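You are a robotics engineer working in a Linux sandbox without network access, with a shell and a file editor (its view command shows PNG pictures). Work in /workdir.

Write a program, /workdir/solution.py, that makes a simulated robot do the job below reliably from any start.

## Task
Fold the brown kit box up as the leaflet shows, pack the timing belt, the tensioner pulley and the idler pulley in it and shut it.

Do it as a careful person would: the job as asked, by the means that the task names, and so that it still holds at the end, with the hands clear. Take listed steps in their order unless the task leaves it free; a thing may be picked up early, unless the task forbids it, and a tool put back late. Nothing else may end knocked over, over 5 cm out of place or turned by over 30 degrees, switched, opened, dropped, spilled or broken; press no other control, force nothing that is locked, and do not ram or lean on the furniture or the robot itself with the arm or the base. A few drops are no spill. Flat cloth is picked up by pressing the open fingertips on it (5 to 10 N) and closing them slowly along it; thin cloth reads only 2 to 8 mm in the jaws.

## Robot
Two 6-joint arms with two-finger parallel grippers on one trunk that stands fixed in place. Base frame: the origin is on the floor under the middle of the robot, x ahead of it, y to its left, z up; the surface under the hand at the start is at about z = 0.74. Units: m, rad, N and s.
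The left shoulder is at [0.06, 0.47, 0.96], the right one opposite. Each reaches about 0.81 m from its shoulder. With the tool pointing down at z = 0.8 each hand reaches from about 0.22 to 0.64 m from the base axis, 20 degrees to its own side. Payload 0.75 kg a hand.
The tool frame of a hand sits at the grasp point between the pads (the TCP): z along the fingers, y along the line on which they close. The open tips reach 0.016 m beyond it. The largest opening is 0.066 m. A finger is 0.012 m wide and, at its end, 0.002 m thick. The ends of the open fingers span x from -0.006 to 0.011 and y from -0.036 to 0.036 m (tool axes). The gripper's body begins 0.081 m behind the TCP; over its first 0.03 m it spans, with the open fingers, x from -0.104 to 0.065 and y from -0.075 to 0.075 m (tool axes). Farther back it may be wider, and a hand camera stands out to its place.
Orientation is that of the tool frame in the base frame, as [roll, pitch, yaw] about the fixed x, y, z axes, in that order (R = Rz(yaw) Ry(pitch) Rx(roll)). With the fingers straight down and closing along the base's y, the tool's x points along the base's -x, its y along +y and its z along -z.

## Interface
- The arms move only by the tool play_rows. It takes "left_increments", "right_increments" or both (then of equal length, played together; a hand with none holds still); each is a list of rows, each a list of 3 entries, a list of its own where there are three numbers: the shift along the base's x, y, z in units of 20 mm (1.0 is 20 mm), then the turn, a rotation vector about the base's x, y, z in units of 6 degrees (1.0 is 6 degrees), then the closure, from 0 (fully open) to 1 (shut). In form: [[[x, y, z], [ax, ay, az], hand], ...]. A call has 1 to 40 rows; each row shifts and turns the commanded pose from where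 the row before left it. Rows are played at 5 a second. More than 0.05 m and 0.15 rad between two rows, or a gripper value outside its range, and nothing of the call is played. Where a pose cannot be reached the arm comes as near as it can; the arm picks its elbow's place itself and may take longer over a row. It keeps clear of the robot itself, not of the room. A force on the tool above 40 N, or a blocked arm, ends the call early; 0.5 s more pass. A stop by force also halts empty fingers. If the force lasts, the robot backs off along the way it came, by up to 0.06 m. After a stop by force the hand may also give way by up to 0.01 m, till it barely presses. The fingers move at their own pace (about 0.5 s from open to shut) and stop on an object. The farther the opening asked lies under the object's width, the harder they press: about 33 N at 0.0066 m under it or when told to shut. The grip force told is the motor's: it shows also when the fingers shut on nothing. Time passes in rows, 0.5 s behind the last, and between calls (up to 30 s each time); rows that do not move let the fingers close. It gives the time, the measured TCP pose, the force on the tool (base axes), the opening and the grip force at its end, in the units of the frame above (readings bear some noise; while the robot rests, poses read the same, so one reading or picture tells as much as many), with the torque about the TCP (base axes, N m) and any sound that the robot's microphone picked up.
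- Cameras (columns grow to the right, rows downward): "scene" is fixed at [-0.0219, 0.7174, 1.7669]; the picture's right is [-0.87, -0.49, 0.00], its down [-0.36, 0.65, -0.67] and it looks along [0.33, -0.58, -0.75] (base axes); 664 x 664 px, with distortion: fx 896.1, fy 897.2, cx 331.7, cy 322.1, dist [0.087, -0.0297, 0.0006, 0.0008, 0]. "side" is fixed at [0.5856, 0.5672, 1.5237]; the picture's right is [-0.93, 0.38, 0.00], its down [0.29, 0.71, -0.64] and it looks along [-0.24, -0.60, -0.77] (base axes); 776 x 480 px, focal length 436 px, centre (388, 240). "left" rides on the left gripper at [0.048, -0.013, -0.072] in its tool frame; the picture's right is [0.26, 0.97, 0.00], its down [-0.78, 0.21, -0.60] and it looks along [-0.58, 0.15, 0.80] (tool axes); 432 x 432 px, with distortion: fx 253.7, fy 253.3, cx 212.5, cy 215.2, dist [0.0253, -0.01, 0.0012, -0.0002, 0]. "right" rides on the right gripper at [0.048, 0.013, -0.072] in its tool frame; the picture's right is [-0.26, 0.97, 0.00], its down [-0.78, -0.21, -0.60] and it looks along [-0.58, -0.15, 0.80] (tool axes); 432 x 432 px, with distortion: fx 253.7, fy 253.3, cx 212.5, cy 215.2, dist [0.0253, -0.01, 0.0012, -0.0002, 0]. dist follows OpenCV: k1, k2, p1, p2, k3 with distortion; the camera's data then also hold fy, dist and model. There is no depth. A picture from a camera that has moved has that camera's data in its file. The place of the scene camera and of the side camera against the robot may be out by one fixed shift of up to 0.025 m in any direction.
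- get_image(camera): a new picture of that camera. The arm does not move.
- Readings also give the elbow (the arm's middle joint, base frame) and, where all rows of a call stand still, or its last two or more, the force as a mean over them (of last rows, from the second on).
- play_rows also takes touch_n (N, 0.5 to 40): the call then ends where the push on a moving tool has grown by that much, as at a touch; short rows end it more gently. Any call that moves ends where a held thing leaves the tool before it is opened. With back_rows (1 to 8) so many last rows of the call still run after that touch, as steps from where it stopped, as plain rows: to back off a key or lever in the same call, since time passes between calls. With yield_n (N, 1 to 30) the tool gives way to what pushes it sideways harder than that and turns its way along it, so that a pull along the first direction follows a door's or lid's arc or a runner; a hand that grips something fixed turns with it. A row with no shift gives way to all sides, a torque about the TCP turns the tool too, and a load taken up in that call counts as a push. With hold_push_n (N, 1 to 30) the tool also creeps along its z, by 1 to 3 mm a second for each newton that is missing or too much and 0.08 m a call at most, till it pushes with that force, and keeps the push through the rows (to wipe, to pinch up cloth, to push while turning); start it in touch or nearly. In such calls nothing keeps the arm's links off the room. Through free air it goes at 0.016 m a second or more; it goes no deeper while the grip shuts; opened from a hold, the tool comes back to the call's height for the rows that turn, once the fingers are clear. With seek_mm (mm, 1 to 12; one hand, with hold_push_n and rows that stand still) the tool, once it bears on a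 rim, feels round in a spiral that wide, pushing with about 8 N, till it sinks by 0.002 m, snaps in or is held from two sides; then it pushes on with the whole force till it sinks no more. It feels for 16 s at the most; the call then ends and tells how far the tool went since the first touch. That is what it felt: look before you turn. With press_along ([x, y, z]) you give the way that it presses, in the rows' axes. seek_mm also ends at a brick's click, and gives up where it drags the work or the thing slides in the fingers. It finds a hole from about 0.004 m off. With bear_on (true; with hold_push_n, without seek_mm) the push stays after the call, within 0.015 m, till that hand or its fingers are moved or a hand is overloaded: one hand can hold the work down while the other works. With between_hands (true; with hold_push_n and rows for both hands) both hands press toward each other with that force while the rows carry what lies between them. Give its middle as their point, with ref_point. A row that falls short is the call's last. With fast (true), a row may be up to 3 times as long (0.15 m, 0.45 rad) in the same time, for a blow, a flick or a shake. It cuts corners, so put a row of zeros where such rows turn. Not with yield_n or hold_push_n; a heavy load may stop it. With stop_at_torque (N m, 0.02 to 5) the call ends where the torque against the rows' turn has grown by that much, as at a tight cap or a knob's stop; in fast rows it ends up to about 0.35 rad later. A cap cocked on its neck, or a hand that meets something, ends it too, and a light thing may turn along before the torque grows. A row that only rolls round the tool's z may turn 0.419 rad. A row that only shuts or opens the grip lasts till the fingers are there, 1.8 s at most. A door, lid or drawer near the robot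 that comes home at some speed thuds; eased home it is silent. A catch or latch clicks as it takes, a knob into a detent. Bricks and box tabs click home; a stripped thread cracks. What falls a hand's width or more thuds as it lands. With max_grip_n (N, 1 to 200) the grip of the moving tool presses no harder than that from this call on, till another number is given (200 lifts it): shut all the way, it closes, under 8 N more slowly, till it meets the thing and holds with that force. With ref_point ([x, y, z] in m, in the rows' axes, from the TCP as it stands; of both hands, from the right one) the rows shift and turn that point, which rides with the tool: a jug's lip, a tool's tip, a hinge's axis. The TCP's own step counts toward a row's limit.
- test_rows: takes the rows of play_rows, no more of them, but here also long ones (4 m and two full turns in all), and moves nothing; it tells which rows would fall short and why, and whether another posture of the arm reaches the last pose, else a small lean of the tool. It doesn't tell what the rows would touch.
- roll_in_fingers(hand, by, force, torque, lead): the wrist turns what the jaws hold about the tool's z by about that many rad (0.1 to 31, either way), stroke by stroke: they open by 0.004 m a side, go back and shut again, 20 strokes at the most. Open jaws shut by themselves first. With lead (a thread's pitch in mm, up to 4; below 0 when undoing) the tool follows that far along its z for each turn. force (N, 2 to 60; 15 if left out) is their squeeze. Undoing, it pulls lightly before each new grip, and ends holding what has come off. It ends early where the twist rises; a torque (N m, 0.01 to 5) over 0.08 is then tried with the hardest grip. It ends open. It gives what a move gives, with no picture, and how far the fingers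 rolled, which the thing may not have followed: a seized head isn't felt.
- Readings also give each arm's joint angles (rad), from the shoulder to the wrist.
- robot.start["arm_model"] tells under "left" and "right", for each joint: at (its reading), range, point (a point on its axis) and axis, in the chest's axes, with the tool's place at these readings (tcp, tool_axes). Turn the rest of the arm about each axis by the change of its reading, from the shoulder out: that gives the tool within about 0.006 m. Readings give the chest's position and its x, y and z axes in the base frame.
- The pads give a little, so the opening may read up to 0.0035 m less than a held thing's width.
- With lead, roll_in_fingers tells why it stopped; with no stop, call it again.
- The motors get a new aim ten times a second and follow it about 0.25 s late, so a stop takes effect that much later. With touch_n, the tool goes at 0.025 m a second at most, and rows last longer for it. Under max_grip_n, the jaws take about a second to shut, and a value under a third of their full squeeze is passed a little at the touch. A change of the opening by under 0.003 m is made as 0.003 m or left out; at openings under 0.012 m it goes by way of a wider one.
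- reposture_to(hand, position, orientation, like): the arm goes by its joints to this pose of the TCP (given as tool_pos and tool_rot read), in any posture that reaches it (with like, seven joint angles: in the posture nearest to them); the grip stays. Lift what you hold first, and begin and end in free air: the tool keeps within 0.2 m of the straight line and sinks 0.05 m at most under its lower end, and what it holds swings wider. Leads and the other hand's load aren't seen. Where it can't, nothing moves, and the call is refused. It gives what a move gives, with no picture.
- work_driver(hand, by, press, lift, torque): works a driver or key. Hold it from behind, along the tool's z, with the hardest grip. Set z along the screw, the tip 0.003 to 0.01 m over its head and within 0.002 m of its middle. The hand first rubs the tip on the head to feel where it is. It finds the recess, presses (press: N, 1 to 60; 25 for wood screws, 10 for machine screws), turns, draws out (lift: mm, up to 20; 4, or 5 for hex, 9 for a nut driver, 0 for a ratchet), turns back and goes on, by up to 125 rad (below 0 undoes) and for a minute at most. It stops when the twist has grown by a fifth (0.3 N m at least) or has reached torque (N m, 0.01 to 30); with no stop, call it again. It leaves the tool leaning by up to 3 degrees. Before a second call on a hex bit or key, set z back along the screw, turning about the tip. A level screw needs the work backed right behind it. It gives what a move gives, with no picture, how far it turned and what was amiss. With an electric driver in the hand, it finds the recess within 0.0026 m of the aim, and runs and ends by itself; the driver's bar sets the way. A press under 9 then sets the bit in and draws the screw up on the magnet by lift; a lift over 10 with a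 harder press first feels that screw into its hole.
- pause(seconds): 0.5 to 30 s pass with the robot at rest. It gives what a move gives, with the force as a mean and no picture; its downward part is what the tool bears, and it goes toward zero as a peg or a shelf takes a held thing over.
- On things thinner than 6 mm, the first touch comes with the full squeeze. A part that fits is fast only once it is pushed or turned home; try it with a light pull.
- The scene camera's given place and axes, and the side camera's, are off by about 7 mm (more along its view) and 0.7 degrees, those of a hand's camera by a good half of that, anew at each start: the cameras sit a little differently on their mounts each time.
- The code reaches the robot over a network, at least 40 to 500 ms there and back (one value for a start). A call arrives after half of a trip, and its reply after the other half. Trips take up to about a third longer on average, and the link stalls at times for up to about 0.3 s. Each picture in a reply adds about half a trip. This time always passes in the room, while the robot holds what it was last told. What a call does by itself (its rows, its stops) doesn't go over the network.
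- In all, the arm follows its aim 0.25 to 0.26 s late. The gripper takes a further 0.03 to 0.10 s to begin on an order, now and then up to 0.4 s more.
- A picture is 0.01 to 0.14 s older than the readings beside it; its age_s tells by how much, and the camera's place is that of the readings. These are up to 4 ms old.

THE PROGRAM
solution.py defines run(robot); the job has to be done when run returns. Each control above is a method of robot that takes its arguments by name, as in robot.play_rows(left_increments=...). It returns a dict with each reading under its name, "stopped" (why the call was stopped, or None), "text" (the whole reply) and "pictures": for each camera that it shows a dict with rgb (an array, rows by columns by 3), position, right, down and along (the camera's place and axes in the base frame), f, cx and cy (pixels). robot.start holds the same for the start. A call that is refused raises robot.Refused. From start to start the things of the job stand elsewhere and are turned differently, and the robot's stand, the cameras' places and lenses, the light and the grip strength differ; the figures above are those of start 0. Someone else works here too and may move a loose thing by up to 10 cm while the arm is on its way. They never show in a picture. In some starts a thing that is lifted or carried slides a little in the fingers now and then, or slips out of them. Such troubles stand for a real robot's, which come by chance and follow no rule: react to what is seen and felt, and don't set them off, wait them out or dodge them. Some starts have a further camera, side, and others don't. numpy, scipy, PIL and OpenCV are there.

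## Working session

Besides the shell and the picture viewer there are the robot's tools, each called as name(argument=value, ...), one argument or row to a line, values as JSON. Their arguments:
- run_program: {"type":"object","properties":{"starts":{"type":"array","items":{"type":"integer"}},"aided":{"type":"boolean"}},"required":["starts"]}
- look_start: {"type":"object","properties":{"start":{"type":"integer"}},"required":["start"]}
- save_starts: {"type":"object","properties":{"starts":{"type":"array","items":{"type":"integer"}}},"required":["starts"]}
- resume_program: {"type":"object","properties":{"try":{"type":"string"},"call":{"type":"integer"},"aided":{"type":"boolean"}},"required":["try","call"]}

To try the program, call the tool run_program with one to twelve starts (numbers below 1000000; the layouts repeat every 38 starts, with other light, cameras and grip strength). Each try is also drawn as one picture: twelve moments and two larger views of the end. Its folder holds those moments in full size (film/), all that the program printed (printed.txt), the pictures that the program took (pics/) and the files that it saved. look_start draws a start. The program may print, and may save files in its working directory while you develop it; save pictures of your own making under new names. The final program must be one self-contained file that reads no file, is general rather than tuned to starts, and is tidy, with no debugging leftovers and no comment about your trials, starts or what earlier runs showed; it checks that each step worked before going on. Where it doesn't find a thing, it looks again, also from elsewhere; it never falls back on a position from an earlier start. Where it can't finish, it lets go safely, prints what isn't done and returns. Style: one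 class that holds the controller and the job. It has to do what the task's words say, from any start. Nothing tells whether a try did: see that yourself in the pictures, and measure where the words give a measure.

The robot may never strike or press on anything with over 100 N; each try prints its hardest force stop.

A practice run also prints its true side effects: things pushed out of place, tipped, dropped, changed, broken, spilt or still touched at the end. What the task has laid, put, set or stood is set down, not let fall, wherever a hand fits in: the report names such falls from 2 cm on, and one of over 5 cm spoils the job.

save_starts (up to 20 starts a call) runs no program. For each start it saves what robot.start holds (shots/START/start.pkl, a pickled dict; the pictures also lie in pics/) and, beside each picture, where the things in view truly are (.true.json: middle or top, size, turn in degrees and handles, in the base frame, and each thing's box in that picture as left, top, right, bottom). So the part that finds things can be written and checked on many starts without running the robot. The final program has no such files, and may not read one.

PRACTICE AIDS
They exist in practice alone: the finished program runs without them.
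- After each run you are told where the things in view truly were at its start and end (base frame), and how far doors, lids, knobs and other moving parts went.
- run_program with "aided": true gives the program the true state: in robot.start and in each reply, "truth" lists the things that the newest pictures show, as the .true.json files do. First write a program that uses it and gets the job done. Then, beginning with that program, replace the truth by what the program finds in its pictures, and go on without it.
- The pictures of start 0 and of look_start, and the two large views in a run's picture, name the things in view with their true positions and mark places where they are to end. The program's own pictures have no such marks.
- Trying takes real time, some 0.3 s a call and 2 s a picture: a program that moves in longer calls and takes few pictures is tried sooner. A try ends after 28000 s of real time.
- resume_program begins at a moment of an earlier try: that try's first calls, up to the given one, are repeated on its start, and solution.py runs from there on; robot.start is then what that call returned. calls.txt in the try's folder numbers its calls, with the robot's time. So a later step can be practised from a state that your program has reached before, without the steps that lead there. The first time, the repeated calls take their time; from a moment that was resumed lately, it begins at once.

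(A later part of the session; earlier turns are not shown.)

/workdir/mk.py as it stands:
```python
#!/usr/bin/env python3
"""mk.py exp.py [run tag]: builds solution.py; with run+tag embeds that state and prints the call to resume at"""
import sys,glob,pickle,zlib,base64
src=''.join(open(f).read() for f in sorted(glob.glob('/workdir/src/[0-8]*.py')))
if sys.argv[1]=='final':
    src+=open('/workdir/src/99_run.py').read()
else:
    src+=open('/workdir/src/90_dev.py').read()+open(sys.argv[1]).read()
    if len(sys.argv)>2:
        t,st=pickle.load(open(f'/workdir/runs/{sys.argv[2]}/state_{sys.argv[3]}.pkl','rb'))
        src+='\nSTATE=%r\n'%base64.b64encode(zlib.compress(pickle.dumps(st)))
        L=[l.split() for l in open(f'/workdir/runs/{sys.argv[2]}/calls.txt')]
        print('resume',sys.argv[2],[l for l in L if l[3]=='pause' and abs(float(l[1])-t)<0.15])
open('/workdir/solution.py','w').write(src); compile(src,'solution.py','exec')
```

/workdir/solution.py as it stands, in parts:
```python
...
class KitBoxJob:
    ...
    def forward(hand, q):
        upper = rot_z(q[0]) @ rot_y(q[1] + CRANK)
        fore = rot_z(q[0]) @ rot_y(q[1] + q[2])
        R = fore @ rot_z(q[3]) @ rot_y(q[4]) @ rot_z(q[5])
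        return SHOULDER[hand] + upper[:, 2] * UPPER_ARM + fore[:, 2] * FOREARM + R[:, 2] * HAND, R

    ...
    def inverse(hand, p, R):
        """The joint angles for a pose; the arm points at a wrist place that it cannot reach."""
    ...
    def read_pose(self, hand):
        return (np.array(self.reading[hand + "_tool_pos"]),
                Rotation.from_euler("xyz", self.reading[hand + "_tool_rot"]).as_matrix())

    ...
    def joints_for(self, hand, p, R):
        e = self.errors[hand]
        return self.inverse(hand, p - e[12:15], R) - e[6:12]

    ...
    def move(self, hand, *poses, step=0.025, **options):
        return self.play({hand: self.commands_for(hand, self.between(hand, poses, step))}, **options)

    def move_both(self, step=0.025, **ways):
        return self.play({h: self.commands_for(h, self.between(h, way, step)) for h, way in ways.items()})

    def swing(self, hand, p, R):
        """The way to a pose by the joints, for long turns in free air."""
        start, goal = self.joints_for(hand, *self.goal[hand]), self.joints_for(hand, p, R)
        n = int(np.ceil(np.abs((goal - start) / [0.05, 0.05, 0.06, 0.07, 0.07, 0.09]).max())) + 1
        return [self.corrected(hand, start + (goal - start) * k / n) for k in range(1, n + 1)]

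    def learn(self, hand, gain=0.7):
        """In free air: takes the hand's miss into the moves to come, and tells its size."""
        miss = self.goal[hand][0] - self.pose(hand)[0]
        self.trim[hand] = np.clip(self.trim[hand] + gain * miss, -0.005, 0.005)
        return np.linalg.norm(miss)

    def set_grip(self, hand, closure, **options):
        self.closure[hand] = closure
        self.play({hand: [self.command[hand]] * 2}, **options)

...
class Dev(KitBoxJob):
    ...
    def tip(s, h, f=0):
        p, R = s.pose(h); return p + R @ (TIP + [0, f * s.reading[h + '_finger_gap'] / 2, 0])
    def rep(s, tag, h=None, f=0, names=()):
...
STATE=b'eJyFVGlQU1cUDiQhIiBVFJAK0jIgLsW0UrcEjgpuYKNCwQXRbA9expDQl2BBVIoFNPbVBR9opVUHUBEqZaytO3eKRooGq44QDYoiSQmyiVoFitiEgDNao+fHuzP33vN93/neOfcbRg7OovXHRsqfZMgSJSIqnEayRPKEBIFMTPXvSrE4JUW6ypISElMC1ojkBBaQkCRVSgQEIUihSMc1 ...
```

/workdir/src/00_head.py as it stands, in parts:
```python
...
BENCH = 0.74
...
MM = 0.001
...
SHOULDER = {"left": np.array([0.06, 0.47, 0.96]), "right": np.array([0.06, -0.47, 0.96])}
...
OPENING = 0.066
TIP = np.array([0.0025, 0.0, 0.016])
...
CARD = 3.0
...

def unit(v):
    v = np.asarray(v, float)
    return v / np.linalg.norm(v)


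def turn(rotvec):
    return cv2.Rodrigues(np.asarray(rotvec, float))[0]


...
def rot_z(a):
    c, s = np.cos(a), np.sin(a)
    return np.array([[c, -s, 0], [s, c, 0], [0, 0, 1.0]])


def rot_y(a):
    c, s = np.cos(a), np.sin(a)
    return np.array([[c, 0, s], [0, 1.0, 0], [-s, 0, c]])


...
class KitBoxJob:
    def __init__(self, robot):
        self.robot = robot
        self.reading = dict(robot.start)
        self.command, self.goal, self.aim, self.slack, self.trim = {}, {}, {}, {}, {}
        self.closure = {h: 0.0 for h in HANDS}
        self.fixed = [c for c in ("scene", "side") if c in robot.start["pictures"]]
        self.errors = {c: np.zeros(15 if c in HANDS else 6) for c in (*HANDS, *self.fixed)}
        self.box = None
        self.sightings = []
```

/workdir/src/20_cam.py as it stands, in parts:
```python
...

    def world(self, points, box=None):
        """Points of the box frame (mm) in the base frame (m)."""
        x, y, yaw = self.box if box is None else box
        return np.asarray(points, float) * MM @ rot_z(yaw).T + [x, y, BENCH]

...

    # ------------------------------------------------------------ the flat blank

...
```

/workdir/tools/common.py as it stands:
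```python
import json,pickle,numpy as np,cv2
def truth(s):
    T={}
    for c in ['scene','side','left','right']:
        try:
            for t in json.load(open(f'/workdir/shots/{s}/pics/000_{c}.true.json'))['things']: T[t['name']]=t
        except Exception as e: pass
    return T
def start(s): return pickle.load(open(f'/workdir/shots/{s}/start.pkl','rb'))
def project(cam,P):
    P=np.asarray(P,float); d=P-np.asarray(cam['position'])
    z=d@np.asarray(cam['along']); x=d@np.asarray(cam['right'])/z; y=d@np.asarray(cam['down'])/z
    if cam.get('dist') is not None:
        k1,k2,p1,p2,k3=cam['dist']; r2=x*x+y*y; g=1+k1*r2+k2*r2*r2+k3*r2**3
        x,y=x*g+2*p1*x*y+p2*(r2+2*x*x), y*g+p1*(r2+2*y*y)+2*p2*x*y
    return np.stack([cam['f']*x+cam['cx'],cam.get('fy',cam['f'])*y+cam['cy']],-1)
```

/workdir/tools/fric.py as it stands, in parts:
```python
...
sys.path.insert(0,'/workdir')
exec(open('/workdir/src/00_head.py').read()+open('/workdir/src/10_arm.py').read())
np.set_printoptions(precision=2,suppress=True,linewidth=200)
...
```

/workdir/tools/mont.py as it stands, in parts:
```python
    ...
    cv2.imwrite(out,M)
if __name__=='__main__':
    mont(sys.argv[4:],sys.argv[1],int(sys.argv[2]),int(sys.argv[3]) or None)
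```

View /workdir/v/a.png

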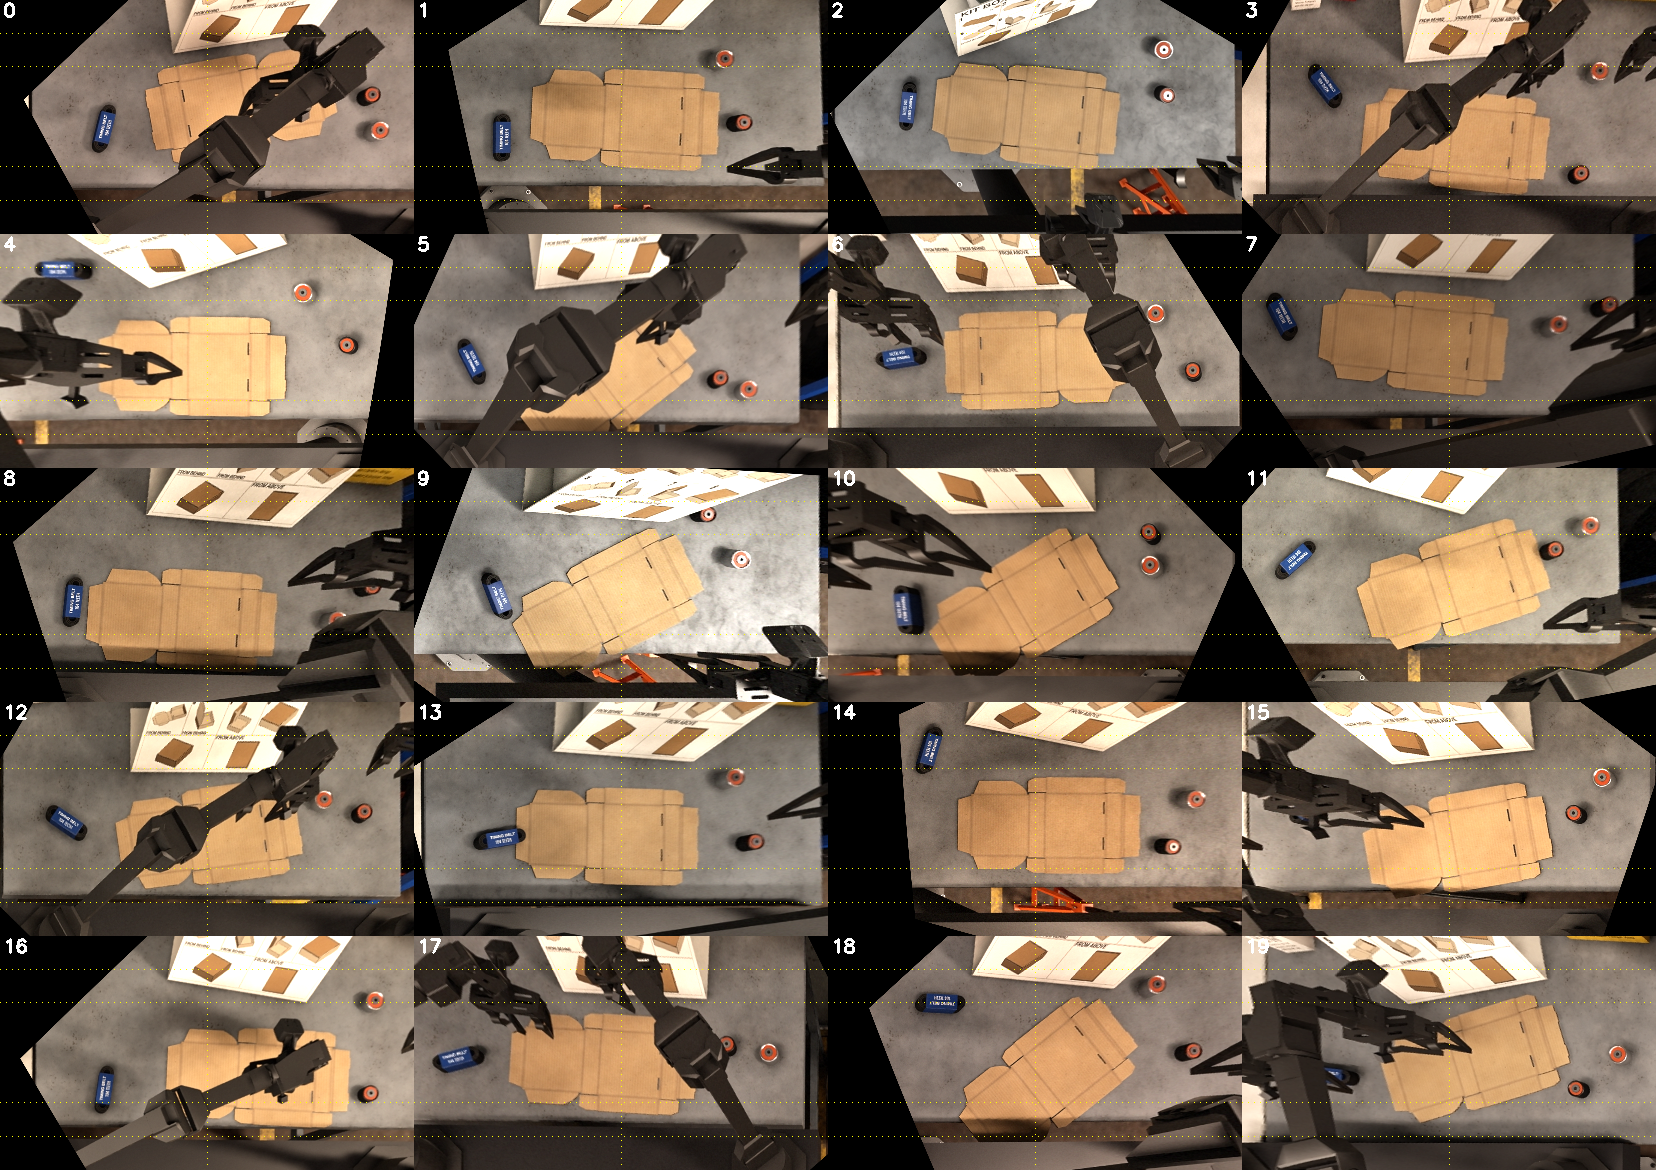

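```bash
cd /workdir && python3 - <<'E'
import re
h=open('src/00_head.py').read()
h=h.replace('''def unit(v):''','''U, V, W = np.eye(3)
NEAR, FAR = -1, 1


def panel_table():
    """For each panel: the one it hangs on, a point of its crease, the way out from there, its corners when flat."""
    def both(*half):
        return [*half, *((-u, v) for u, v in half[::-1])]

    panels = {"base": (None, (0, 0), (0, 0), both((96.5, -91.6), (96.5, 91.6))),
              "front wall": ("base", (0, -91.6), (0, -1), both((98, -139.6), (98, -91.6))),
              "wall top": ("front wall", (0, -139.6), (0, -1), both((93.8, -146.3), (93.8, -139.6))),
              "inner wall": ("wall top", (0, -146.3), (0, -1), both((90.8, -193.4), (93.8, -146.3))),
              "back wall": ("base", (0, 91.6), (0, 1), both((98, 91.6), (98, 139.6))),
              "lid": ("back wall", (0, 139.6), (0, 1), both((92, 139.6), (92, 312.6))),
              "flap": ("lid", (0, 312.6), (0, 1), both((87.5, 312.6), (75.8, 352.8)))}
    for s in (NEAR, FAR):
        for name, parent, crease, out, corners in (
                ("side", "base", (96.5, 0), (1, 0), [(96.5, -88.2), (144.7, -88.2), (144.7, 88.2), (96.5, 88.2)]),
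                ("front ear", ("side", s), (121, -88.2), (0, -1),
                 [(99, -148.9), (132.6, -148.9), (143, -128), (143, -88.2), (99, -88.2)]),
                ("back ear", ("side", s), (121, 88.2), (0, 1),
                 [(99, 88.2), (143, 88.2), (143, 124.6), (132.8, 144.9), (99, 144.9)]),
                ("wing", "lid", (92, 226), (1, 0), [(92, 145), (105, 151), (118, 165), (132, 189), (132, 291.2), (92, 306.8)])):
            panels[name, s] = (parent, (s * crease[0], crease[1]), (s * out[0], out[1]),
                               [(s * u, v) for u, v in corners][::s])
    return {name: (parent, np.array([*crease, CARD / 2]), np.array([*out, 0.0]), np.array(corners))
            for name, (parent, crease, out, corners) in panels.items()}


PANELS = panel_table()


def unit(v):''',1)
h=h.replace('''        self.box = None
''','''        self.box = None
        self.sense, self.front, self.back = 1, "right", "left"
        self.folds = {name: 0.0 for name in PANELS}
''')
open('src/00_head.py','w').write(h)
c=open('src/20_cam.py').read()
a=c.index('    def world('); b=c.index('    # ------------------------------------------------------------ the flat blank')
c=c[:a]+'''    def box_axes(self, yaw):
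        """u points away from the robot whichever way round the blank lies, so the frame may be left-handed."""
        return rot_z(yaw) * [self.sense, 1, 1]

    def world(self, points, box=None):
        """Points of the box frame (mm) in the base frame (m)."""
        x, y, yaw = self.box if box is None else box
        return np.asarray(points, float) * MM @ self.box_axes(yaw).T + [x, y, BENCH]

    def local(self, points):
        return (np.asarray(points) - [self.box[0], self.box[1], BENCH]) @ self.box_axes(self.box[2]) / MM

    def heading(self, direction):
        return self.box_axes(self.box[2]) @ np.asarray(direction, float)

    def placements(self, folds=None):
        """For each panel the turn and shift that take its flat points to where they are at these folds."""
        folds = {**self.folds, **(folds or {})}
        placed = {}
        for name, (parent, crease, out, _) in PANELS.items():
            R, t = placed.get(parent, (np.eye(3), np.zeros(3)))
            fold = turn(np.cross(out, W) * np.radians(folds[name]))
            placed[name] = R @ fold, t + R @ (crease - fold @ crease)
        return placed

'''+c[b:]
open('src/20_cam.py','w').write(c)
E
cat > src/30_touch.py <<'E'

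    # ------------------------------------------------------- hands in the box frame

    def stance(self, camera, lean_u=0.0, lean_v=0.0):
        """Tool axes: upright with the hand's camera toward that direction, then leant (degrees) so that the
        fingers point that far toward +u and +v."""
        fingers = unit([np.tan(np.radians(lean_u)), np.tan(np.radians(lean_v)), -1])
        axis = np.cross(-W, fingers)
        x = turn(axis / np.sinc(np.arccos(-fingers[2]) / np.pi)) @ unit(camera)
        z, x = self.heading(fingers), self.heading(x)
        return np.column_stack([x, np.cross(z, x), z])

    def at(self, point, R, finger=None, push=None, gap=OPENING):
        """The pose that puts a fingertip on a point (mm): the one on that side, or the middle between both."""
        side = 0 if finger is None else np.sign(R[:, 1] @ self.heading(finger))
        p = self.world(point) - R @ (TIP + [0, side * gap / 2, 0])
        return (p, R) if push is None else (p, R, self.heading(push))

    def fingertip(self, hand, finger=None):
        p, R = self.pose(hand)
        side = 0 if finger is None else np.sign(R[:, 1] @ self.heading(finger))
        return self.local(p + R @ (TIP + [0, side * self.reading[hand + "_finger_gap"] / 2, 0]))

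    def go(self, hand, *poses):
        """By the joints to the first pose, and straight on through the others."""
        return self.move(hand, *self.swing(hand, *poses[0][:2]), *poses[1:], step=0.035)
E
cat > src/90_dev.py <<'E'


import pickle, base64, zlib
np.set_printoptions(precision=1, suppress=True, linewidth=200)
class Dev(KitBoxJob):
    def __init__(s, robot):
        s.truth = {}; s.npic = 0; s.piclog = []
        super().__init__(robot if 'scene' in robot.start.get('pictures', {}) else type('R', (), {'start': dict(robot.start, pictures={'scene': 0})}))
        s.robot = robot; s.reading = dict(robot.start); s.note(robot.start)
    def note(s, r):
        for t in r.get('truth') or []: s.truth[t['name'].replace('brown kit box ', '')] = t
        ex=[l for l in (r.get('text') or '').split('\n') if l and not l.startswith(('t:','left_','right_','chest ','left joints allow','right joints allow','truth','stops so far'))]
        if ex: print('   >>',' | '.join(ex)[:200])
        return super().note(r)
    def look(s, name):
        g = s.robot.get_image
        class Rb:
            def get_image(_, camera):
                r = g(camera=camera); s.note({'truth': r.get('truth')}); return r
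        rb = s.robot; s.robot = Rb()
        try: p = super().look(name)
        finally: s.robot = rb
        s.piclog.append((dict(p), dict(s.truth), s.state(), {k: v for k, v in s.reading.items() if k not in ('pictures', 'truth', 'text', 'arm_model')}))
        return p
    def state(s):
        import copy
        return copy.deepcopy({k: v for k, v in s.__dict__.items() if k not in ('robot', 'sightings', 'piclog', 'reading', 'truth')})
    def mark(s, tag):
        s.note(s.robot.pause(seconds=0.5))
        pickle.dump((s.reading['t'], s.state()), open(f'state_{tag}.pkl', 'wb'))
    def restore(s):
        s.__dict__.update(pickle.loads(zlib.decompress(base64.b64decode(STATE)))); s.sightings = []
    def dump(s):
        pickle.dump(s.piclog, open('pics.pkl', 'wb'))
    def tname(s, n):
        if isinstance(n, str): return {'flap': 'lid flap'}.get(n, n)
        return ('left ' if n[1] * s.sense < 0 else 'right ') + {'wing': 'lid wing'}.get(n[0], n[0])
    def true(s, n):
        return s.truth.get(s.tname(n), {}).get('now', np.nan)
    def cheat(s, *names):
        """box pose and folds from the truth, relative to the first call"""
        b = s.truth.get('brown kit box')
        if b:
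            t = np.array([*b['centre'][:2], np.radians(b['yaw'])])
            if not hasattr(s, 'off'): s.off = s.box - t
            s.box = t + s.off
        for n in names:
            if np.isfinite(s.true(n)): s.folds[n] = s.true(n)
    def rep(s, tag, h=None, f=None, names=()):
        b = s.truth.get('brown kit box')
        o = f'{tag}:'
        if h: o += f" tip {s.fingertip(h, f)} e{s.local(s.pose(h)[0]) - s.local(s.goal[h][0])} F {np.array(s.reading[h + '_contact_force']) @ s.box_axes(s.box[2])}"
        if b: o += f" box {np.round(s.local(np.array(b['centre']) + [*getattr(s, 'off', [0, 0])[:2], 0]))} {(b['yaw'] - np.degrees(s.box[2]) + 180) % 360 - 180:.0f} t{b['tilt']}"
        o += ' | ' + ' '.join(f"{s.true(n):.1f}" for n in names)
        print(o)
def run(robot):
    s = Dev(robot)
    try: experiment(s)
    finally: s.dump()
E
cat > tools/dry.py <<'E'
"""dry run of solution.py: kinematics only, prints clearances per call"""
import sys,os,numpy as np,cv2
sys.path.insert(0,'/workdir'); sys.path.insert(0,'/workdir/tools')
import solution as S
from scipy.spatial import cKDTree
from common import start
def boxpts(x,y,z,d=7):
    g=[np.linspace(a,b,max(2,int((b-a)/d)+1)) for a,b in (x,y,z)]
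    P=np.stack(np.meshgrid(*g,indexing='ij'),-1); m=np.zeros(P.shape[:3],bool)
    m[[0,-1]]=m[:,[0,-1]]=m[:,:,[0,-1]]=True; return P[m]
def finger():
    P=[]
    for z in np.r_[np.arange(16,-47,-3.5),np.arange(-47,-80,-7)]:
        t=min(1,(16-z)/63); xa,xb=-2.5-24.5*t,8+19*t; ya=(16-z)*0.087; yb=2+26*t
        n=int(2+t*6)
        P+=[(x,y,z) for x in np.linspace(xa,xb,n) for y in (ya,yb)]+[(x,(ya+yb)/2,z) for x in (xa,xb)]
    return np.array(P)
FIN=finger()
def cyl(r,z0,z1,d=12):
    return np.array([(r*np.cos(a),r*np.sin(a),z) for a in np.arange(0,6.28,0.4) for z in np.arange(z0,z1,d)])
def body(m):
    return np.r_[boxpts((-27,27),(-75,75),(-105,-78)),boxpts((27,68),(-13*m-16,-13*m+16),(-100,-70)),boxpts((-118,-60),(-24,24),(-148,-103)),boxpts((-60,-20),(-15,15),(-140,-110)),cyl(32,-225,-105)]
BODY={'left':body(1),'right':body(-1)}
def cloud(hand,p,R,gap):
    f=np.r_[FIN+[0,gap/2,0],FIN*[1,-1,1]-[0,gap/2,0]]
    q=S.KitBoxJob.inverse(hand,p,R); Rf=S.rot_z(q[0])@S.rot_y(q[1]+q[2]); wr=p-R[:,2]*S.HAND
    return p+f*1e-3@R.T, np.r_[p+BODY[hand]*1e-3@R.T, wr+cyl(32,-300,10,20)*1e-3@Rf.T], q
def panel_dist(s,P,skip=()):
    L=s.local(P); best=(999,None)
    L=L[L[:,2]<330]
    if not len(L): return best
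    for n,(R,t) in s.placements().items():
        if n in skip: continue
        Q=(L-t)@R; c=S.PANELS[n][3]; e=np.roll(c,-1,0)-c; N=np.c_[e[:,1],-e[:,0]]/np.linalg.norm(e,axis=1)[:,None]
        d2=((Q[:,None,:2]-c)*N).sum(2).max(1); dz=np.abs(Q[:,2]-1.5)-1.5
        d=np.where((d2<0)&(dz<0),np.maximum(d2,dz),np.hypot(np.maximum(d2,0),np.maximum(dz,0))).min()
        if d<best[0]: best=(d,n)
    return best
def check(s,poses,gaps):
    C={h:cloud(h,*poses[h][:2],gaps[h]) for h in S.HANDS}; o={}
    o['hands']=cKDTree(np.r_[C['left'][0],C['left'][1]]).query(np.r_[C['right'][0],C['right'][1]])[0].min()*1e3
    for h,(F,B,q) in C.items():
        k=h[0]; A=np.r_[F,B]
        o[k+'bench']=(B[:,2].min()-0.74)*1e3
        o[k+'plat']=np.maximum(A[:,0]-0.165,A[:,2]-0.83).min()*1e3
        o[k+'leaf']=(0.61+0.3*(A[:,2]-0.74)-A[:,0])[(A[:,2]<0.97)&(np.abs(A[:,1]-0.05)<0.3)].min(initial=1)*1e3
        p,R=poses[h][:2]; o[k+'reach']=(0.598-np.linalg.norm(p-R[:,2]*S.HAND-S.SHOULDER[h]))*1e3
        o[k+'joint']=np.degrees(min(3.05-abs(q[3]),3.05-abs(q[5]),q[4]-0.2,2.2-q[4],1.22-q[1],3.1-q[2]))
        if s.box is not None: o[k+'body'],o[k+'body_n']=panel_dist(s,B)
    return o
LIM=dict(hands=25,bench=15,plat=20,leaf=10,reach=3,joint=5,body=10)
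class Fake:
    def __init__(r,n): r.start=start(n); r.n=0
    def pause(r,seconds): return {'stopped':None,'text':'','t':0}
    def get_image(r,camera): return {'pictures':r.start['pictures']}
class Dry(S.Dev):
    ways={}
    def commands_for(s,hand,way):
        s.ways[hand]=(s.goal[hand],list(way)); return super().commands_for(hand,way)
    def play(s,commands,**o):
        worst={}; n=max([len(w[1]) for w in s.ways.values()]+[1]); gaps={h:66*(1-s.closure[h]) for h in S.HANDS}; prev=None
        for i in range(n):
            poses={h:(s.ways[h][1][min(i,len(s.ways[h][1])-1)] if h in s.ways else s.goal[h]) for h in S.HANDS}
            r=check(s,poses,gaps)
            for k,v in r.items():
                if not k.endswith('_n') and (k not in worst or v<worst[k][0]): worst[k]=(v,i,r.get(k+'_n',''))
            q=np.r_[[S.KitBoxJob.inverse(h,*poses[h][:2]) for h in S.HANDS]]
            if prev is not None and np.abs(q-prev).max()>1: print('   !! joint jump',i,np.abs(q-prev).max(1))
            prev=q
        bad=[f'{k} {v:.0f}@{i}/{n} {nm}' for k,(v,i,nm) in worst.items() if v<LIM[k if k=='hands' else k[1:]] and (k=='hands' or any(h[0]==k[0] for h in s.ways))]
        f=sys._getframe(1)
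        while f.f_code.co_name in('move','go','move_both','set_grip'): f=f.f_back
        s.robot.n+=1; s.robot.rows=getattr(s.robot,'rows',0)+n
        if bad: print(f'  ! {f.f_code.co_name}:{f.f_lineno}',', '.join(bad))
        s.ways.clear()
        for h in S.HANDS:
            p,R=s.forward(h,s.joints_for(h,*s.goal[h])); s.reading[h+'_tool_pos']=p; s.reading[h+'_tool_rot']=S.Rotation.from_matrix(R).as_euler('xyz'); s.reading[h+'_finger_gap']=max(gaps[h]/1000,0.002)
        return True
    def look(s,name): return None
    def mark(s,tag): pass
    def cheat(s,*a): pass
    def rep(s,tag,*a,**k):
        if '-v' in sys.argv: print(tag)
if __name__=='__main__':
    s=Dry(Fake(1)); s.dry=True; S.experiment(s); print('calls',s.robot.n,'rows',s.robot.rows)
E
cat > exp/e16.py <<'E'
def pin(s,hand,point,force=22,lean=(20,-38)):
    R=s.stance(-np.array([*lean,0.]),*lean); P=np.array([*point,0.])
    s.closure[hand]=1
    s.go(hand,s.at(P+70*W,R),s.at(P+14*W,R)); s.learn(hand)
    s.move(hand,s.at(P+6*W,R),s.at(P+5*W,R,None,-8*W),s.at(P+5*W,R,None,-force*W))
def side(s,k):
    h=s.front; N=(('side',k),('front ear',k)); out=-V
    E=np.array([k*120,-148.9,0.]); L=60.7; R=s.stance(-U,0,5); s.closure[h]=0
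    s.go(h,s.at(E+8*out+70*W,R,out),s.at(E+8*out+10*W,R,out)); s.learn(h)
    s.move(h,s.at(E+4*out+3*W,R,out)); s.learn(h,0.5)
    s.move(h,s.at(E+4*out,R,out,-3*W)); s.rep('down',h,out,N)
    E[2]=s.fingertip(h,out)[2]
    def arc(a):
        r=out*np.cos(np.radians(a))+W*np.sin(np.radians(a)); return E+L*(r-out),r
    p,r=arc(60)
    s.move(h,s.at(E,R,out,3*V-2*W),s.at(E,R,out,9*V-2*W),*[s.at(arc(a)[0],R,out,-9*arc(a)[1]) for a in np.linspace(0,60,13)],s.at(p,R,out,-3*r),s.at(p+8*r,R,out)); s.rep('lift',h,out,N)
    s.folds['front ear',k]=26
    EA=42; r=np.array([0,-np.sin(np.radians(EA)),np.cos(np.radians(EA))]); n=np.array([0,r[2],-r[1]])
    R=turn(s.heading(n)*s.sense*np.radians(k*20))@s.stance(-U,0,EA)
    T=np.array([k*131,-88.2,1.5])+16*r
    s.move(h,s.at((k*125,-160,45),R,out),s.at((k*131,-156,6),R,out),s.at((k*131,-120,7),R,out),s.at(T-5*n,R,out)); s.rep('in',h,out,N)
    for c in (0.3,0.6,0.85):
        s.closure[h]=c; s.move(h,s.at(T-5*n,R,out,gap=OPENING*(1-c)))
    s.closure[h]=1; s.move(h,*[s.at(T,R)]*3); s.rep('grip',h,None,N); print(s.reading[h+'_finger_gap'])
    p0,R0=s.at(T,R); o=s.world((k*96.5,0,1.5))
    def pose(a):
        Q=turn(s.heading(V)*s.sense*np.radians(-k*a)); return o+Q@(p0-o),Q@R0
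    s.move(h,*[pose(a) for a in range(5,56,5)]); s.rep('up',h,None,N)
    s.note(s.robot.pause(seconds=3))
    s.move(h,*[pose(a) for a in range(50,24,-5)]); s.folds['side',k]=25
    s.closure[h]=0.7; p,R=pose(25); s.move(h,(p,R),(p,R),(p-0.06*R[:,2],R)); s.rep('out',h,None,N)
    s.closure[h]=0; out=k*U; R=s.stance(-V,-k*15 if k<0 else -5,25); VV=-45
    def sarc(a,rho=38,off=1.5):
        a=np.radians(a); return np.array([k*96.5,VV,1.5])+rho*np.array([k*np.cos(a),0,np.sin(a)])+off*np.array([k*np.sin(a),0,-np.cos(a)])
    s.go(h,s.at((k*150,VV,75),R,out),s.at((k*148,VV,8),R,out)); s.learn(h); s.rep('pre',h,out,N)
    s.move(h,s.at((k*137,VV,12),R,out),s.at(sarc(45),R,out),step=0.005); s.rep(45,h,out,N)
    for lo,hi in ((45,60),(60,90),(90,120),(120,140),(140,155),(155,165)):
        s.move(h,*[s.at(sarc(a),R,out) for a in np.linspace(lo,hi,5)]); s.rep(hi,h,out,N)
    s.note(s.robot.pause(seconds=3))
    s.move(h,*[s.at(sarc(a),R,out) for a in np.linspace(165,60,12)],s.at(sarc(60)+50*W,R,out)); s.rep('back',h,out,N); s.folds['side',k]=90
def experiment(s):
    s.restore(); s.look('scene'); s.cheat()
    pin(s,s.back,(0,25))
    side(s,NEAR); s.cheat(); s.mark('near'); side(s,FAR); s.look('scene'); s.mark('sides')
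E
./mk.py exp/e16.py 014_start1 cal && python3 tools/dry.py
```

```text
resume 014_start1 [['33', '73.2', 's', 'pause']]
  ! side:575 rjoint -1@3/12 
0.002
  ! side:589 rjoint -10@21/22 
  ! side:590 rjoint -9@0/7 
  ! side:592 rjoint -5@0/5 
  ! side:592 rjoint -3@0/5 
  ! side:592 rjoint -0@0/5 
  ! side:592 rjoint 1@0/5 
  ! side:592 hands 24@4/5 , rjoint 1@4/5 
  ! side:592 hands 22@4/5 , rjoint 0@4/5 
  ! side:594 hands 22@0/15 , rjoint -3@11/15 
  ! side:563 hands 19@9/20 , rleaf -14@19/20 
  ! side:564 rleaf -16@0/1 
  ! side:565 rleaf -17@0/1 
  ! side:570 rleaf -17@0/17 
  ! side:575 rleaf -74@11/12 , rjoint 2@11/12 
  ! side:577 rleaf -75@0/1 , rjoint 2@0/1 
  ! side:577 rleaf -75@0/1 , rjoint 2@0/1 
  ! side:577 rleaf -75@0/1 , rjoint 2@0/1 
  ! side:578 rleaf -75@0/3 , rjoint 2@0/3 
0.002
  ! side:582 rleaf -63@0/11 
  ! side:584 rleaf -6@5/6 
  ! side:585 rleaf -6@0/5 
  ! side:589 rleaf 5@4/22 
  ! side:592 hands 16@4/5 
  ! side:592 hands 10@4/5 
  ! side:592 hands 5@4/5 
  ! side:594 hands 5@0/15 
calls 44 rows 333
```

```bash
cd /workdir && python3 - <<'E'
import sys; sys.path.insert(0,'tools')
from common import *
cam=start(0)['pictures']['side']
def ray(u,v): return np.array(cam['along'])+(u-cam['cx'])/cam['f']*np.array(cam['right'])+(v-cam['cy'])/cam['f']*np.array(cam['down'])
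o=np.array(cam['position'])
def on(u,v,z=0.74): r=ray(u,v); return o+r*(z-o[2])/r[2]
a=on(277,341); b=on(176,393); print(a,b)
for z in (0.9,0.95,1.0,1.05): print(on(137,295,z))
E
```

```text
[0.63704188 0.11479233 0.74      ] [0.82995654 0.14761454 0.74      ]
[0.82655991 0.0339125  0.9       ]
[0.80724294 0.07666442 0.95      ]
[0.78792597 0.11941635 1.        ]
[0.768609   0.16216827 1.05      ]
```

```bash
cd /workdir && python3 - <<'E'
d=open('tools/dry.py').read()
d=d.replace("(0.61+0.3*(A[:,2]-0.74)-A[:,0])[(A[:,2]<0.97)","(0.62+0.55*(A[:,2]-0.74)-A[:,0])[(A[:,2]<1.02)")
d=d.replace("o[k+'joint']=np.degrees(min(3.05-abs(q[3]),3.05-abs(q[5]),q[4]-0.2,2.2-q[4],1.22-q[1],3.1-q[2]))",
"o[k+'joint'],o[k+'joint_n']=min(zip(np.degrees([3.05-abs(q[3]),3.05-abs(q[5]),q[4]-0.2,2.2-q[4],1.22-q[1],3.1-q[2]]),'q3 q5 q4 q4+ q1 q2'.split()))")
open('tools/dry.py','w').write(d)
e=open('exp/e16.py').read()
e=e.replace("EA=42;","EA=50;").replace("R=turn(s.heading(n)*s.sense*np.radians(k*20))@s.stance(-U,0,EA)","R=turn(s.heading(n)*s.sense*np.radians(-10 if k<0 else -5))@s.stance(k*-U,0,90-EA)")
e=e.replace("R=s.stance(-V,-k*15 if k<0 else -5,25)","R=s.stance(V,15,0) if k<0 else s.stance(V,-5,25)").replace("VV=-45","VV=-50")
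e=e.replace("R=s.stance(-U,0,5)","R=s.stance(-U,0 if k<0 else 12,5)")
open('exp/e16.py','w').write(e)
E
./mk.py exp/e16.py 014_start1 cal && python3 tools/dry.py
```

```text
resume 014_start1 [['33', '73.2', 's', 'pause']]
   !! joint jump 18 [0. 6.]
  ! side:575 rplat -2@27/31 , rjoint -6@15/31 q4
  ! side:577 rplat -6@0/1 
  ! side:577 rplat -12@0/1 
  ! side:577 rplat -15@0/1 
  ! side:578 rplat -16@0/3 
0.002
   !! joint jump 9 [0.  6.2]
  ! side:582 rplat -2@0/11 , rjoint -5@8/11 q5
   !! joint jump 1 [0.  6.2]
  ! side:584 rjoint -5@1/6 q5
  ! side:589 rjoint 3@24/25 q5
  ! side:590 hands 23@3/7 , rjoint 3@0/7 q5
  ! side:592 hands 25@4/5 
  ! side:592 hands 19@4/5 
  ! side:592 hands 16@4/5 
  ! side:592 hands 16@0/5 
  ! side:594 hands 16@1/15 
  ! side:563 hands 16@5/28 
0.002
  ! side:582 rbench 11@10/11 , rbody 8@10/11 inner wall
calls 44 rows 380
```

```bash
cd /workdir && python3 - <<'E'
e=open('exp/e16.py').read()
e=e.replace("np.radians(-10 if k<0 else -5))@s.stance(k*-U,0,90-EA)","np.radians(-14 if k<0 else 0))@s.stance(-U,0,90-EA)")
e=e.replace("range(5,56,5)","range(5,51,5)").replace("range(50,24,-5)","range(45,24,-5)")
e=e.replace("s.stance(V,15,0) if k<0","s.stance(V-0.3*U,15,3) if k<0").replace("pin(s,s.back,(0,25))","pin(s,s.back,(0,40))")
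open('exp/e16.py','w').write(e)
E
./mk.py exp/e16.py 014_start1 cal && python3 tools/dry.py
```

```text
resume 014_start1 [['33', '73.2', 's', 'pause']]
  ! side:575 rjoint 3@3/11 q4
0.002
  ! side:592 hands 22@4/5 
  ! side:592 hands 22@3/5 
  ! side:592 hands 22@0/5 
  ! side:594 hands 22@3/15 
  ! side:563 hands 18@6/25 
0.002
calls 44 rows 358
```

resume_program(
  try="014_start1",
  call=33,
  aided=true,
)

```text
start 1: the program ran to its end; ended at 194 s after 52 calls; force stops 0; side effects: kit box is still touched; picture: runs/025_start1/film.png
truly, at the start (base frame, m): brown kit box middle [0.435, -0.091, 0.741], turned -3.0 degrees; timing belt middle [0.381, 0.353, 0.751], turned -1.0 degrees; brown kit box inside top [0.435, -0.089, 0.743], turned -3.0 degrees; tensioner pulley middle [0.606, -0.284, 0.751], turned -124.0 degrees; idler pulley middle [0.423, -0.333, 0.751], turned -152.0 degrees; brown kit box left front ear middle [0.308, -0.201, 0.741], turned to -0.0 degrees (shut 90.0, open 0.0); brown kit box wall top middle [0.427, -0.234, 0.741], turned to -0.0 degrees (shut 90.0, open 0.0); brown kit box front wall middle [0.428, -0.207, 0.741], turned to -0.0 degrees (shut 90.0, open 0.0); brown kit box inner wall middle [0.425, -0.261, 0.741], turned to 0.0 degrees (shut 90.0, open 0.0); brown kit box left side middle [0.315, -0.084, 0.741], turned to 0.0 degrees (shut 90.0, open 0.0); brown kit box left back ear middle [0.322, 0.031, 0.741], turned to 0.0 degrees (shut 90.0, open 0.0); brown kit box right front ear middle [0.549, -0.216, 0.741], turned to -0.0 degrees (shut 90.0, open 0.0); brown kit box left lid wing middle [0.339, 0.145, 0.741], turned to 0.0 degrees (shut 90.0, open 0.0); brown kit box right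 side middle [0.556, -0.098, 0.741], turned to 0.0 degrees (shut 90.0, open 0.0); brown kit box back wall middle [0.442, 0.024, 0.741], turned to -0.0 degrees (shut 90.0, open 0.0); brown kit box lid middle [0.449, 0.135, 0.741], turned to 0.0 degrees (shut 90.0, open 0.0)
truly, at the end (base frame, m): brown kit box middle [0.438, -0.094, 0.741], turned -5.0 degrees; timing belt middle [0.381, 0.353, 0.751], turned -1.0 degrees; brown kit box inside top [0.438, -0.092, 0.743], turned -5.0 degrees; tensioner pulley middle [0.614, -0.264, 0.751], turned -130.0 degrees; idler pulley middle [0.423, -0.333, 0.751], turned -152.0 degrees; brown kit box back wall middle [0.448, 0.021, 0.741], turned to 0.0 degrees (shut 90.0, open 0.0); brown kit box right side middle [0.548, -0.103, 0.761], turned to 54.7 degrees (shut 90.0, open 0.0); brown kit box right front ear middle [0.529, -0.217, 0.768], turned to 24.3 degrees (shut 90.0, open 0.0); brown kit box left side middle [0.328, -0.084, 0.761], turned to 54.4 degrees (shut 90.0, open 0.0); brown kit box left back ear middle [0.338, 0.03, 0.761], turned to 0.0 degrees (shut 90.0, open 0.0); brown kit box right back ear middle [0.558, 0.012, 0.761], turned to 0.1 degrees (shut 90.0, open 0.0); brown kit box front wall middle [0.428, -0.209, 0.741], turned to -0.0 degrees (shut 90.0, open 0.0); brown kit box wall top middle [0.426, -0.237, 0.742], turned to 0.0 degrees (shut 90.0, open 0.0); brown kit box lid middle [0.457, 0.132, 0.742], turned to -0.0 degrees (shut 90.0, open 0.0); brown kit box inner wall middle [0.424, -0.263, 0.742], turned to 0.0 degrees (shut 90.0, open 0.0); brown kit box left front ear middle [0.328, -0.2, 0.768], turned to 24.7 degrees (shut 90.0, open 0.0)
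truly, parts that move: brown kit box left front ear turns from 90 (shut) to 0 (open) degrees: -0 at the start, -0 to 49.4 on the way, 24.7 at the end; brown kit box wall top turns from 90 (shut) to 0 (open) degrees: -0 at the start, -0 to -0 on the way, 0 at the end; brown kit box front wall turns from 90 (shut) to 0 (open) degrees: -0 at the start, -0 to -0 on the way, -0 at the end; brown kit box inner wall turns from 90 (shut) to 0 (open) degrees: 0 at the start, 0 to 0 on the way, 0 at the end; brown kit box left side turns from 90 (shut) to 0 (open) degrees: 0 at the start, 0 to 94.6 on the way, 54.4 at the end; brown kit box left back ear turns from 90 (shut) to 0 (open) degrees: 0 at the start, 0 to 0 on the way, 0 at the end; brown kit box right front ear turns from 90 (shut) to 0 (open) degrees: -0 at the start, -0 to 49.7 on the way, 24.3 at the end; brown kit box left lid wing turns from 90 (shut) to 0 (open) degrees: 0 at the start, 0 to 0 on the way, 0 at the end
 1.] -0 t0 | 24.4 24.8
pre: tip [-149.1  -50.7    8.4] e[-1.1 -0.9  0.5] F [1.4 0.1 2. ] box [ 3. -2.  1.] -0 t0 | 24.4 24.8
45: tip [-130.9  -50.5   22.2] e[-6.3 -0.1 -5.4] F [-3.1 -0.8 -5.4] box [ 3. -2.  1.] -0 t0 | 39.3 24.8
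60: tip [-126.4  -50.5   26.7] e[-9.3  0.  -7.4] F [-3.  -1.1 -6. ] box [ 3. -2.  1.] -0 t0 | 47.2 24.8
90: tip [-107.9  -48.7   36.1] e[-9.6  1.6 -3.8] F [-7.9 -5.7  1.3] box [ 3. -2.  1.] -0 t0 | 72.9 24.8
120: tip [-92.6 -45.6  33.6] e[-13.5   4.8  -2. ] F [-11.8  -7.7   7.7] box [ 3. -2.  1.] -0 t0 | 94.6 24.8
140: tip [-89.4 -41.5  26.1] e[-20.7   9.3  -1.5] F [-14.2  -7.    8.2] box [ 6. -1.  1.] 1 t0 | 94.6 24.8
155: tip [-87.2 -38.5  19. ] e[-24.1  12.3  -0.5] F [-14.8  -6.1  10.8] box [9. 1. 1.] 2 t0 | 94.5 24.8
165: tip [-85.  -37.   12.8] e[-24.5  13.8  -0.5] F [-14.1  -6.1  11.9] box [11.  2.  1.] 2 t0 | 94.5 24.8
back: tip [-117.6  -48.6   82. ] e[-0.8  1.3 -1.6] F [ 0.4 -0.4 -3.3] box [14.  3.  1.] 4 t0 | 54.5 24.8
down: tip [ 119.8 -151.5    0.5] e[-0.2  1.4  0.5] F [1.2 2.  7.7] box [0. 0. 1.] 1 t0 | 0.0 0.0
lift: tip [ 120.2 -125.    57.6] e[ 0.3 -2.4 -2.3] F [ 7.5  4.8 -2.4] box [0. 0. 1.] 1 t0 | -0.0 20.8
in: tip [ 128.7 -103.9    7.5] e[-2.2 -0.1 -0.5] F [-8.1 -3.   1.5] box [0. 0. 1.] 1 t0 | 0.0 39.8
grip: tip [130.7 -98.   12.1] e[-0.3  2.4  0.3] F [ 8.2  4.6 -2.8] box [0. 0. 1.] 1 t0 | -0.0 49.0
0.0017
up: tip [ 110.4 -100.3   33.4] e[-0.3  0.2 -1.1] F [ 3.8  0.8 -0.1] box [-1. -1.  1.] -0 t0 | 48.8 49.7
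out: tip [ 103.6 -140.    65.5] e[-0.3 -1.  -1.5] F [ 5.2  1.8 -3.7] box [-2. -1.  1.] -0 t0 | 23.6 24.3
pre: tip [147.9 -49.    9.8] e[-0.3  1.1  1.7] F [-0.1  0.7  1.1] box [-2. -1.  1.] -0 t0 | 23.6 24.3
45: tip [127.2 -51.2  26.1] e[ 2.5 -0.9 -1.5] F [12.6  6.4 -4.3] box [-2. -1.  1.] -0 t0 | 47.1 24.3
60: tip [120.3 -53.1  30.9] e[ 3.3 -2.7 -3. ] F [11.2  4.7 -4.5] box [-3. -2.  1.] -1 t0 | 55.9 24.3
90: tip [102.2 -52.9  38.8] e[ 3.8 -2.4 -1.1] F [11.1  4.9 -3. ] box [-3. -2.  1.] -1 t0 | 79.3 24.3
120: tip [ 88.6 -54.5  40.3] e[ 9.1 -3.9  4.2] F [12.   3.7 -2.2] box [-5. -3.  1.] -1 t0 | 94.6 24.3
140: tip [ 86.2 -56.6  40.1] e[16.8 -5.8 11.4] F [12.6  3.6  1.1] box [-7. -4.  1.] -2 t0 | 94.6 24.3
155: tip [ 86.3 -57.4  35.3] e[22.4 -6.6 14.3] F [10.7  2.1  7.1] box [-7. -4.  1.] -2 t0 | 94.7 24.3
165: tip [ 86.2 -58.8  29.9] e[24.7 -7.6 15. ] F [12.3  1.   9. ] box [-7. -4.  1.] -2 t0 | 94.7 24.3
back: tip [116.  -50.3  80.7] e[-0.9 -0.4 -3.1] F [ 1.1  0.7 -3.7] box [-11.  -5.   1.] -4 t0 | 54.7 24.3
```

```bash
cd /workdir && cat >> src/30_touch.py <<'E'

    def on(self, panel, point, folds=None):
        """Where a point of a panel, given as on the flat blank, is."""
        R, t = self.placements(folds)[panel]
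        return R @ np.asarray(point, float) + t
E
cat > exp/e17.py <<'E'
def experiment(s):
    s.restore(); s.look('scene'); s.cheat(('side',-1),('front ear',-1))
    k=-1; h=s.front; N=(('side',k),('front ear',k)); ear=N[1]
    s.closure[h]=1; R=s.stance(-U,-10,10)
    P=lambda a,w=5: s.on(ear,(k*130,-135,w),{ear:a})
    s.go(h,s.at(P(25,15)+40*W,R),s.at(P(25,15),R))
    for a in (0,-12,-22):
        s.move(h,s.at(P(a),R),step=0.004); s.rep(('ear',a),h,None,N)
    s.move(h,s.at(P(25,15),R),s.at(P(25,15)+40*W,R)); s.rep('off',h,None,N)
    s.closure[h]=0; out=k*U; R=s.stance(V-0.3*U,15,3); VV=-50
    def sarc(a,rho=42,off=1.5):
        a=np.radians(a); return np.array([k*96.5,VV,1.5])+rho*np.array([k*np.cos(a),0,np.sin(a)])+off*np.array([k*np.sin(a),0,-np.cos(a)])
    def nrm(a):
        a=np.radians(a); return np.array([-k*np.sin(a),0,np.cos(a)])
    s.go(h,s.at((k*140,VV,85),R,out),s.at((k*135,VV,32),R,out)); s.learn(h)
    s.mark('flat')
    for hold in (0,30,90):
        for lo,hi in ((55,90),(90,105),(105,120),(120,140),(140,160)):
            s.move(h,*[s.at(sarc(a),R,out,5*nrm(a)) for a in np.linspace(lo,hi,5)]); s.rep(hi,h,out,N)
            if hi>100 and s.true(N[0])<hi-15: break
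        for i in range(hold//30): s.note(s.robot.pause(seconds=30))
        s.move(h,*[s.at(sarc(a),R,out) for a in np.linspace(hi,50,12)]); s.rep(('back',hold),h,out,N)
E
./mk.py exp/e17.py 025_start1 near && python3 tools/dry.py
```

```text
resume 025_start1 [['60', '136.1', 's', 'pause']]
  ! experiment:578 hands 21@4/5 
  ! experiment:578 hands 20@3/5 
  ! experiment:578 hands 20@0/5 
  ! experiment:578 hands 22@0/5 
  ! experiment:578 hands 24@3/5 
  ! experiment:581 hands 20@6/12 
  ! experiment:578 hands 21@4/5 
  ! experiment:578 hands 20@3/5 
  ! experiment:578 hands 20@0/5 
  ! experiment:578 hands 22@0/5 
  ! experiment:578 hands 24@3/5 
  ! experiment:581 hands 20@6/12 
  ! experiment:578 hands 21@4/5 
  ! experiment:578 hands 20@3/5 
  ! experiment:578 hands 20@0/5 
  ! experiment:578 hands 22@0/5 
  ! experiment:578 hands 24@3/5 
  ! experiment:581 hands 20@6/12 
calls 24 rows 182
```

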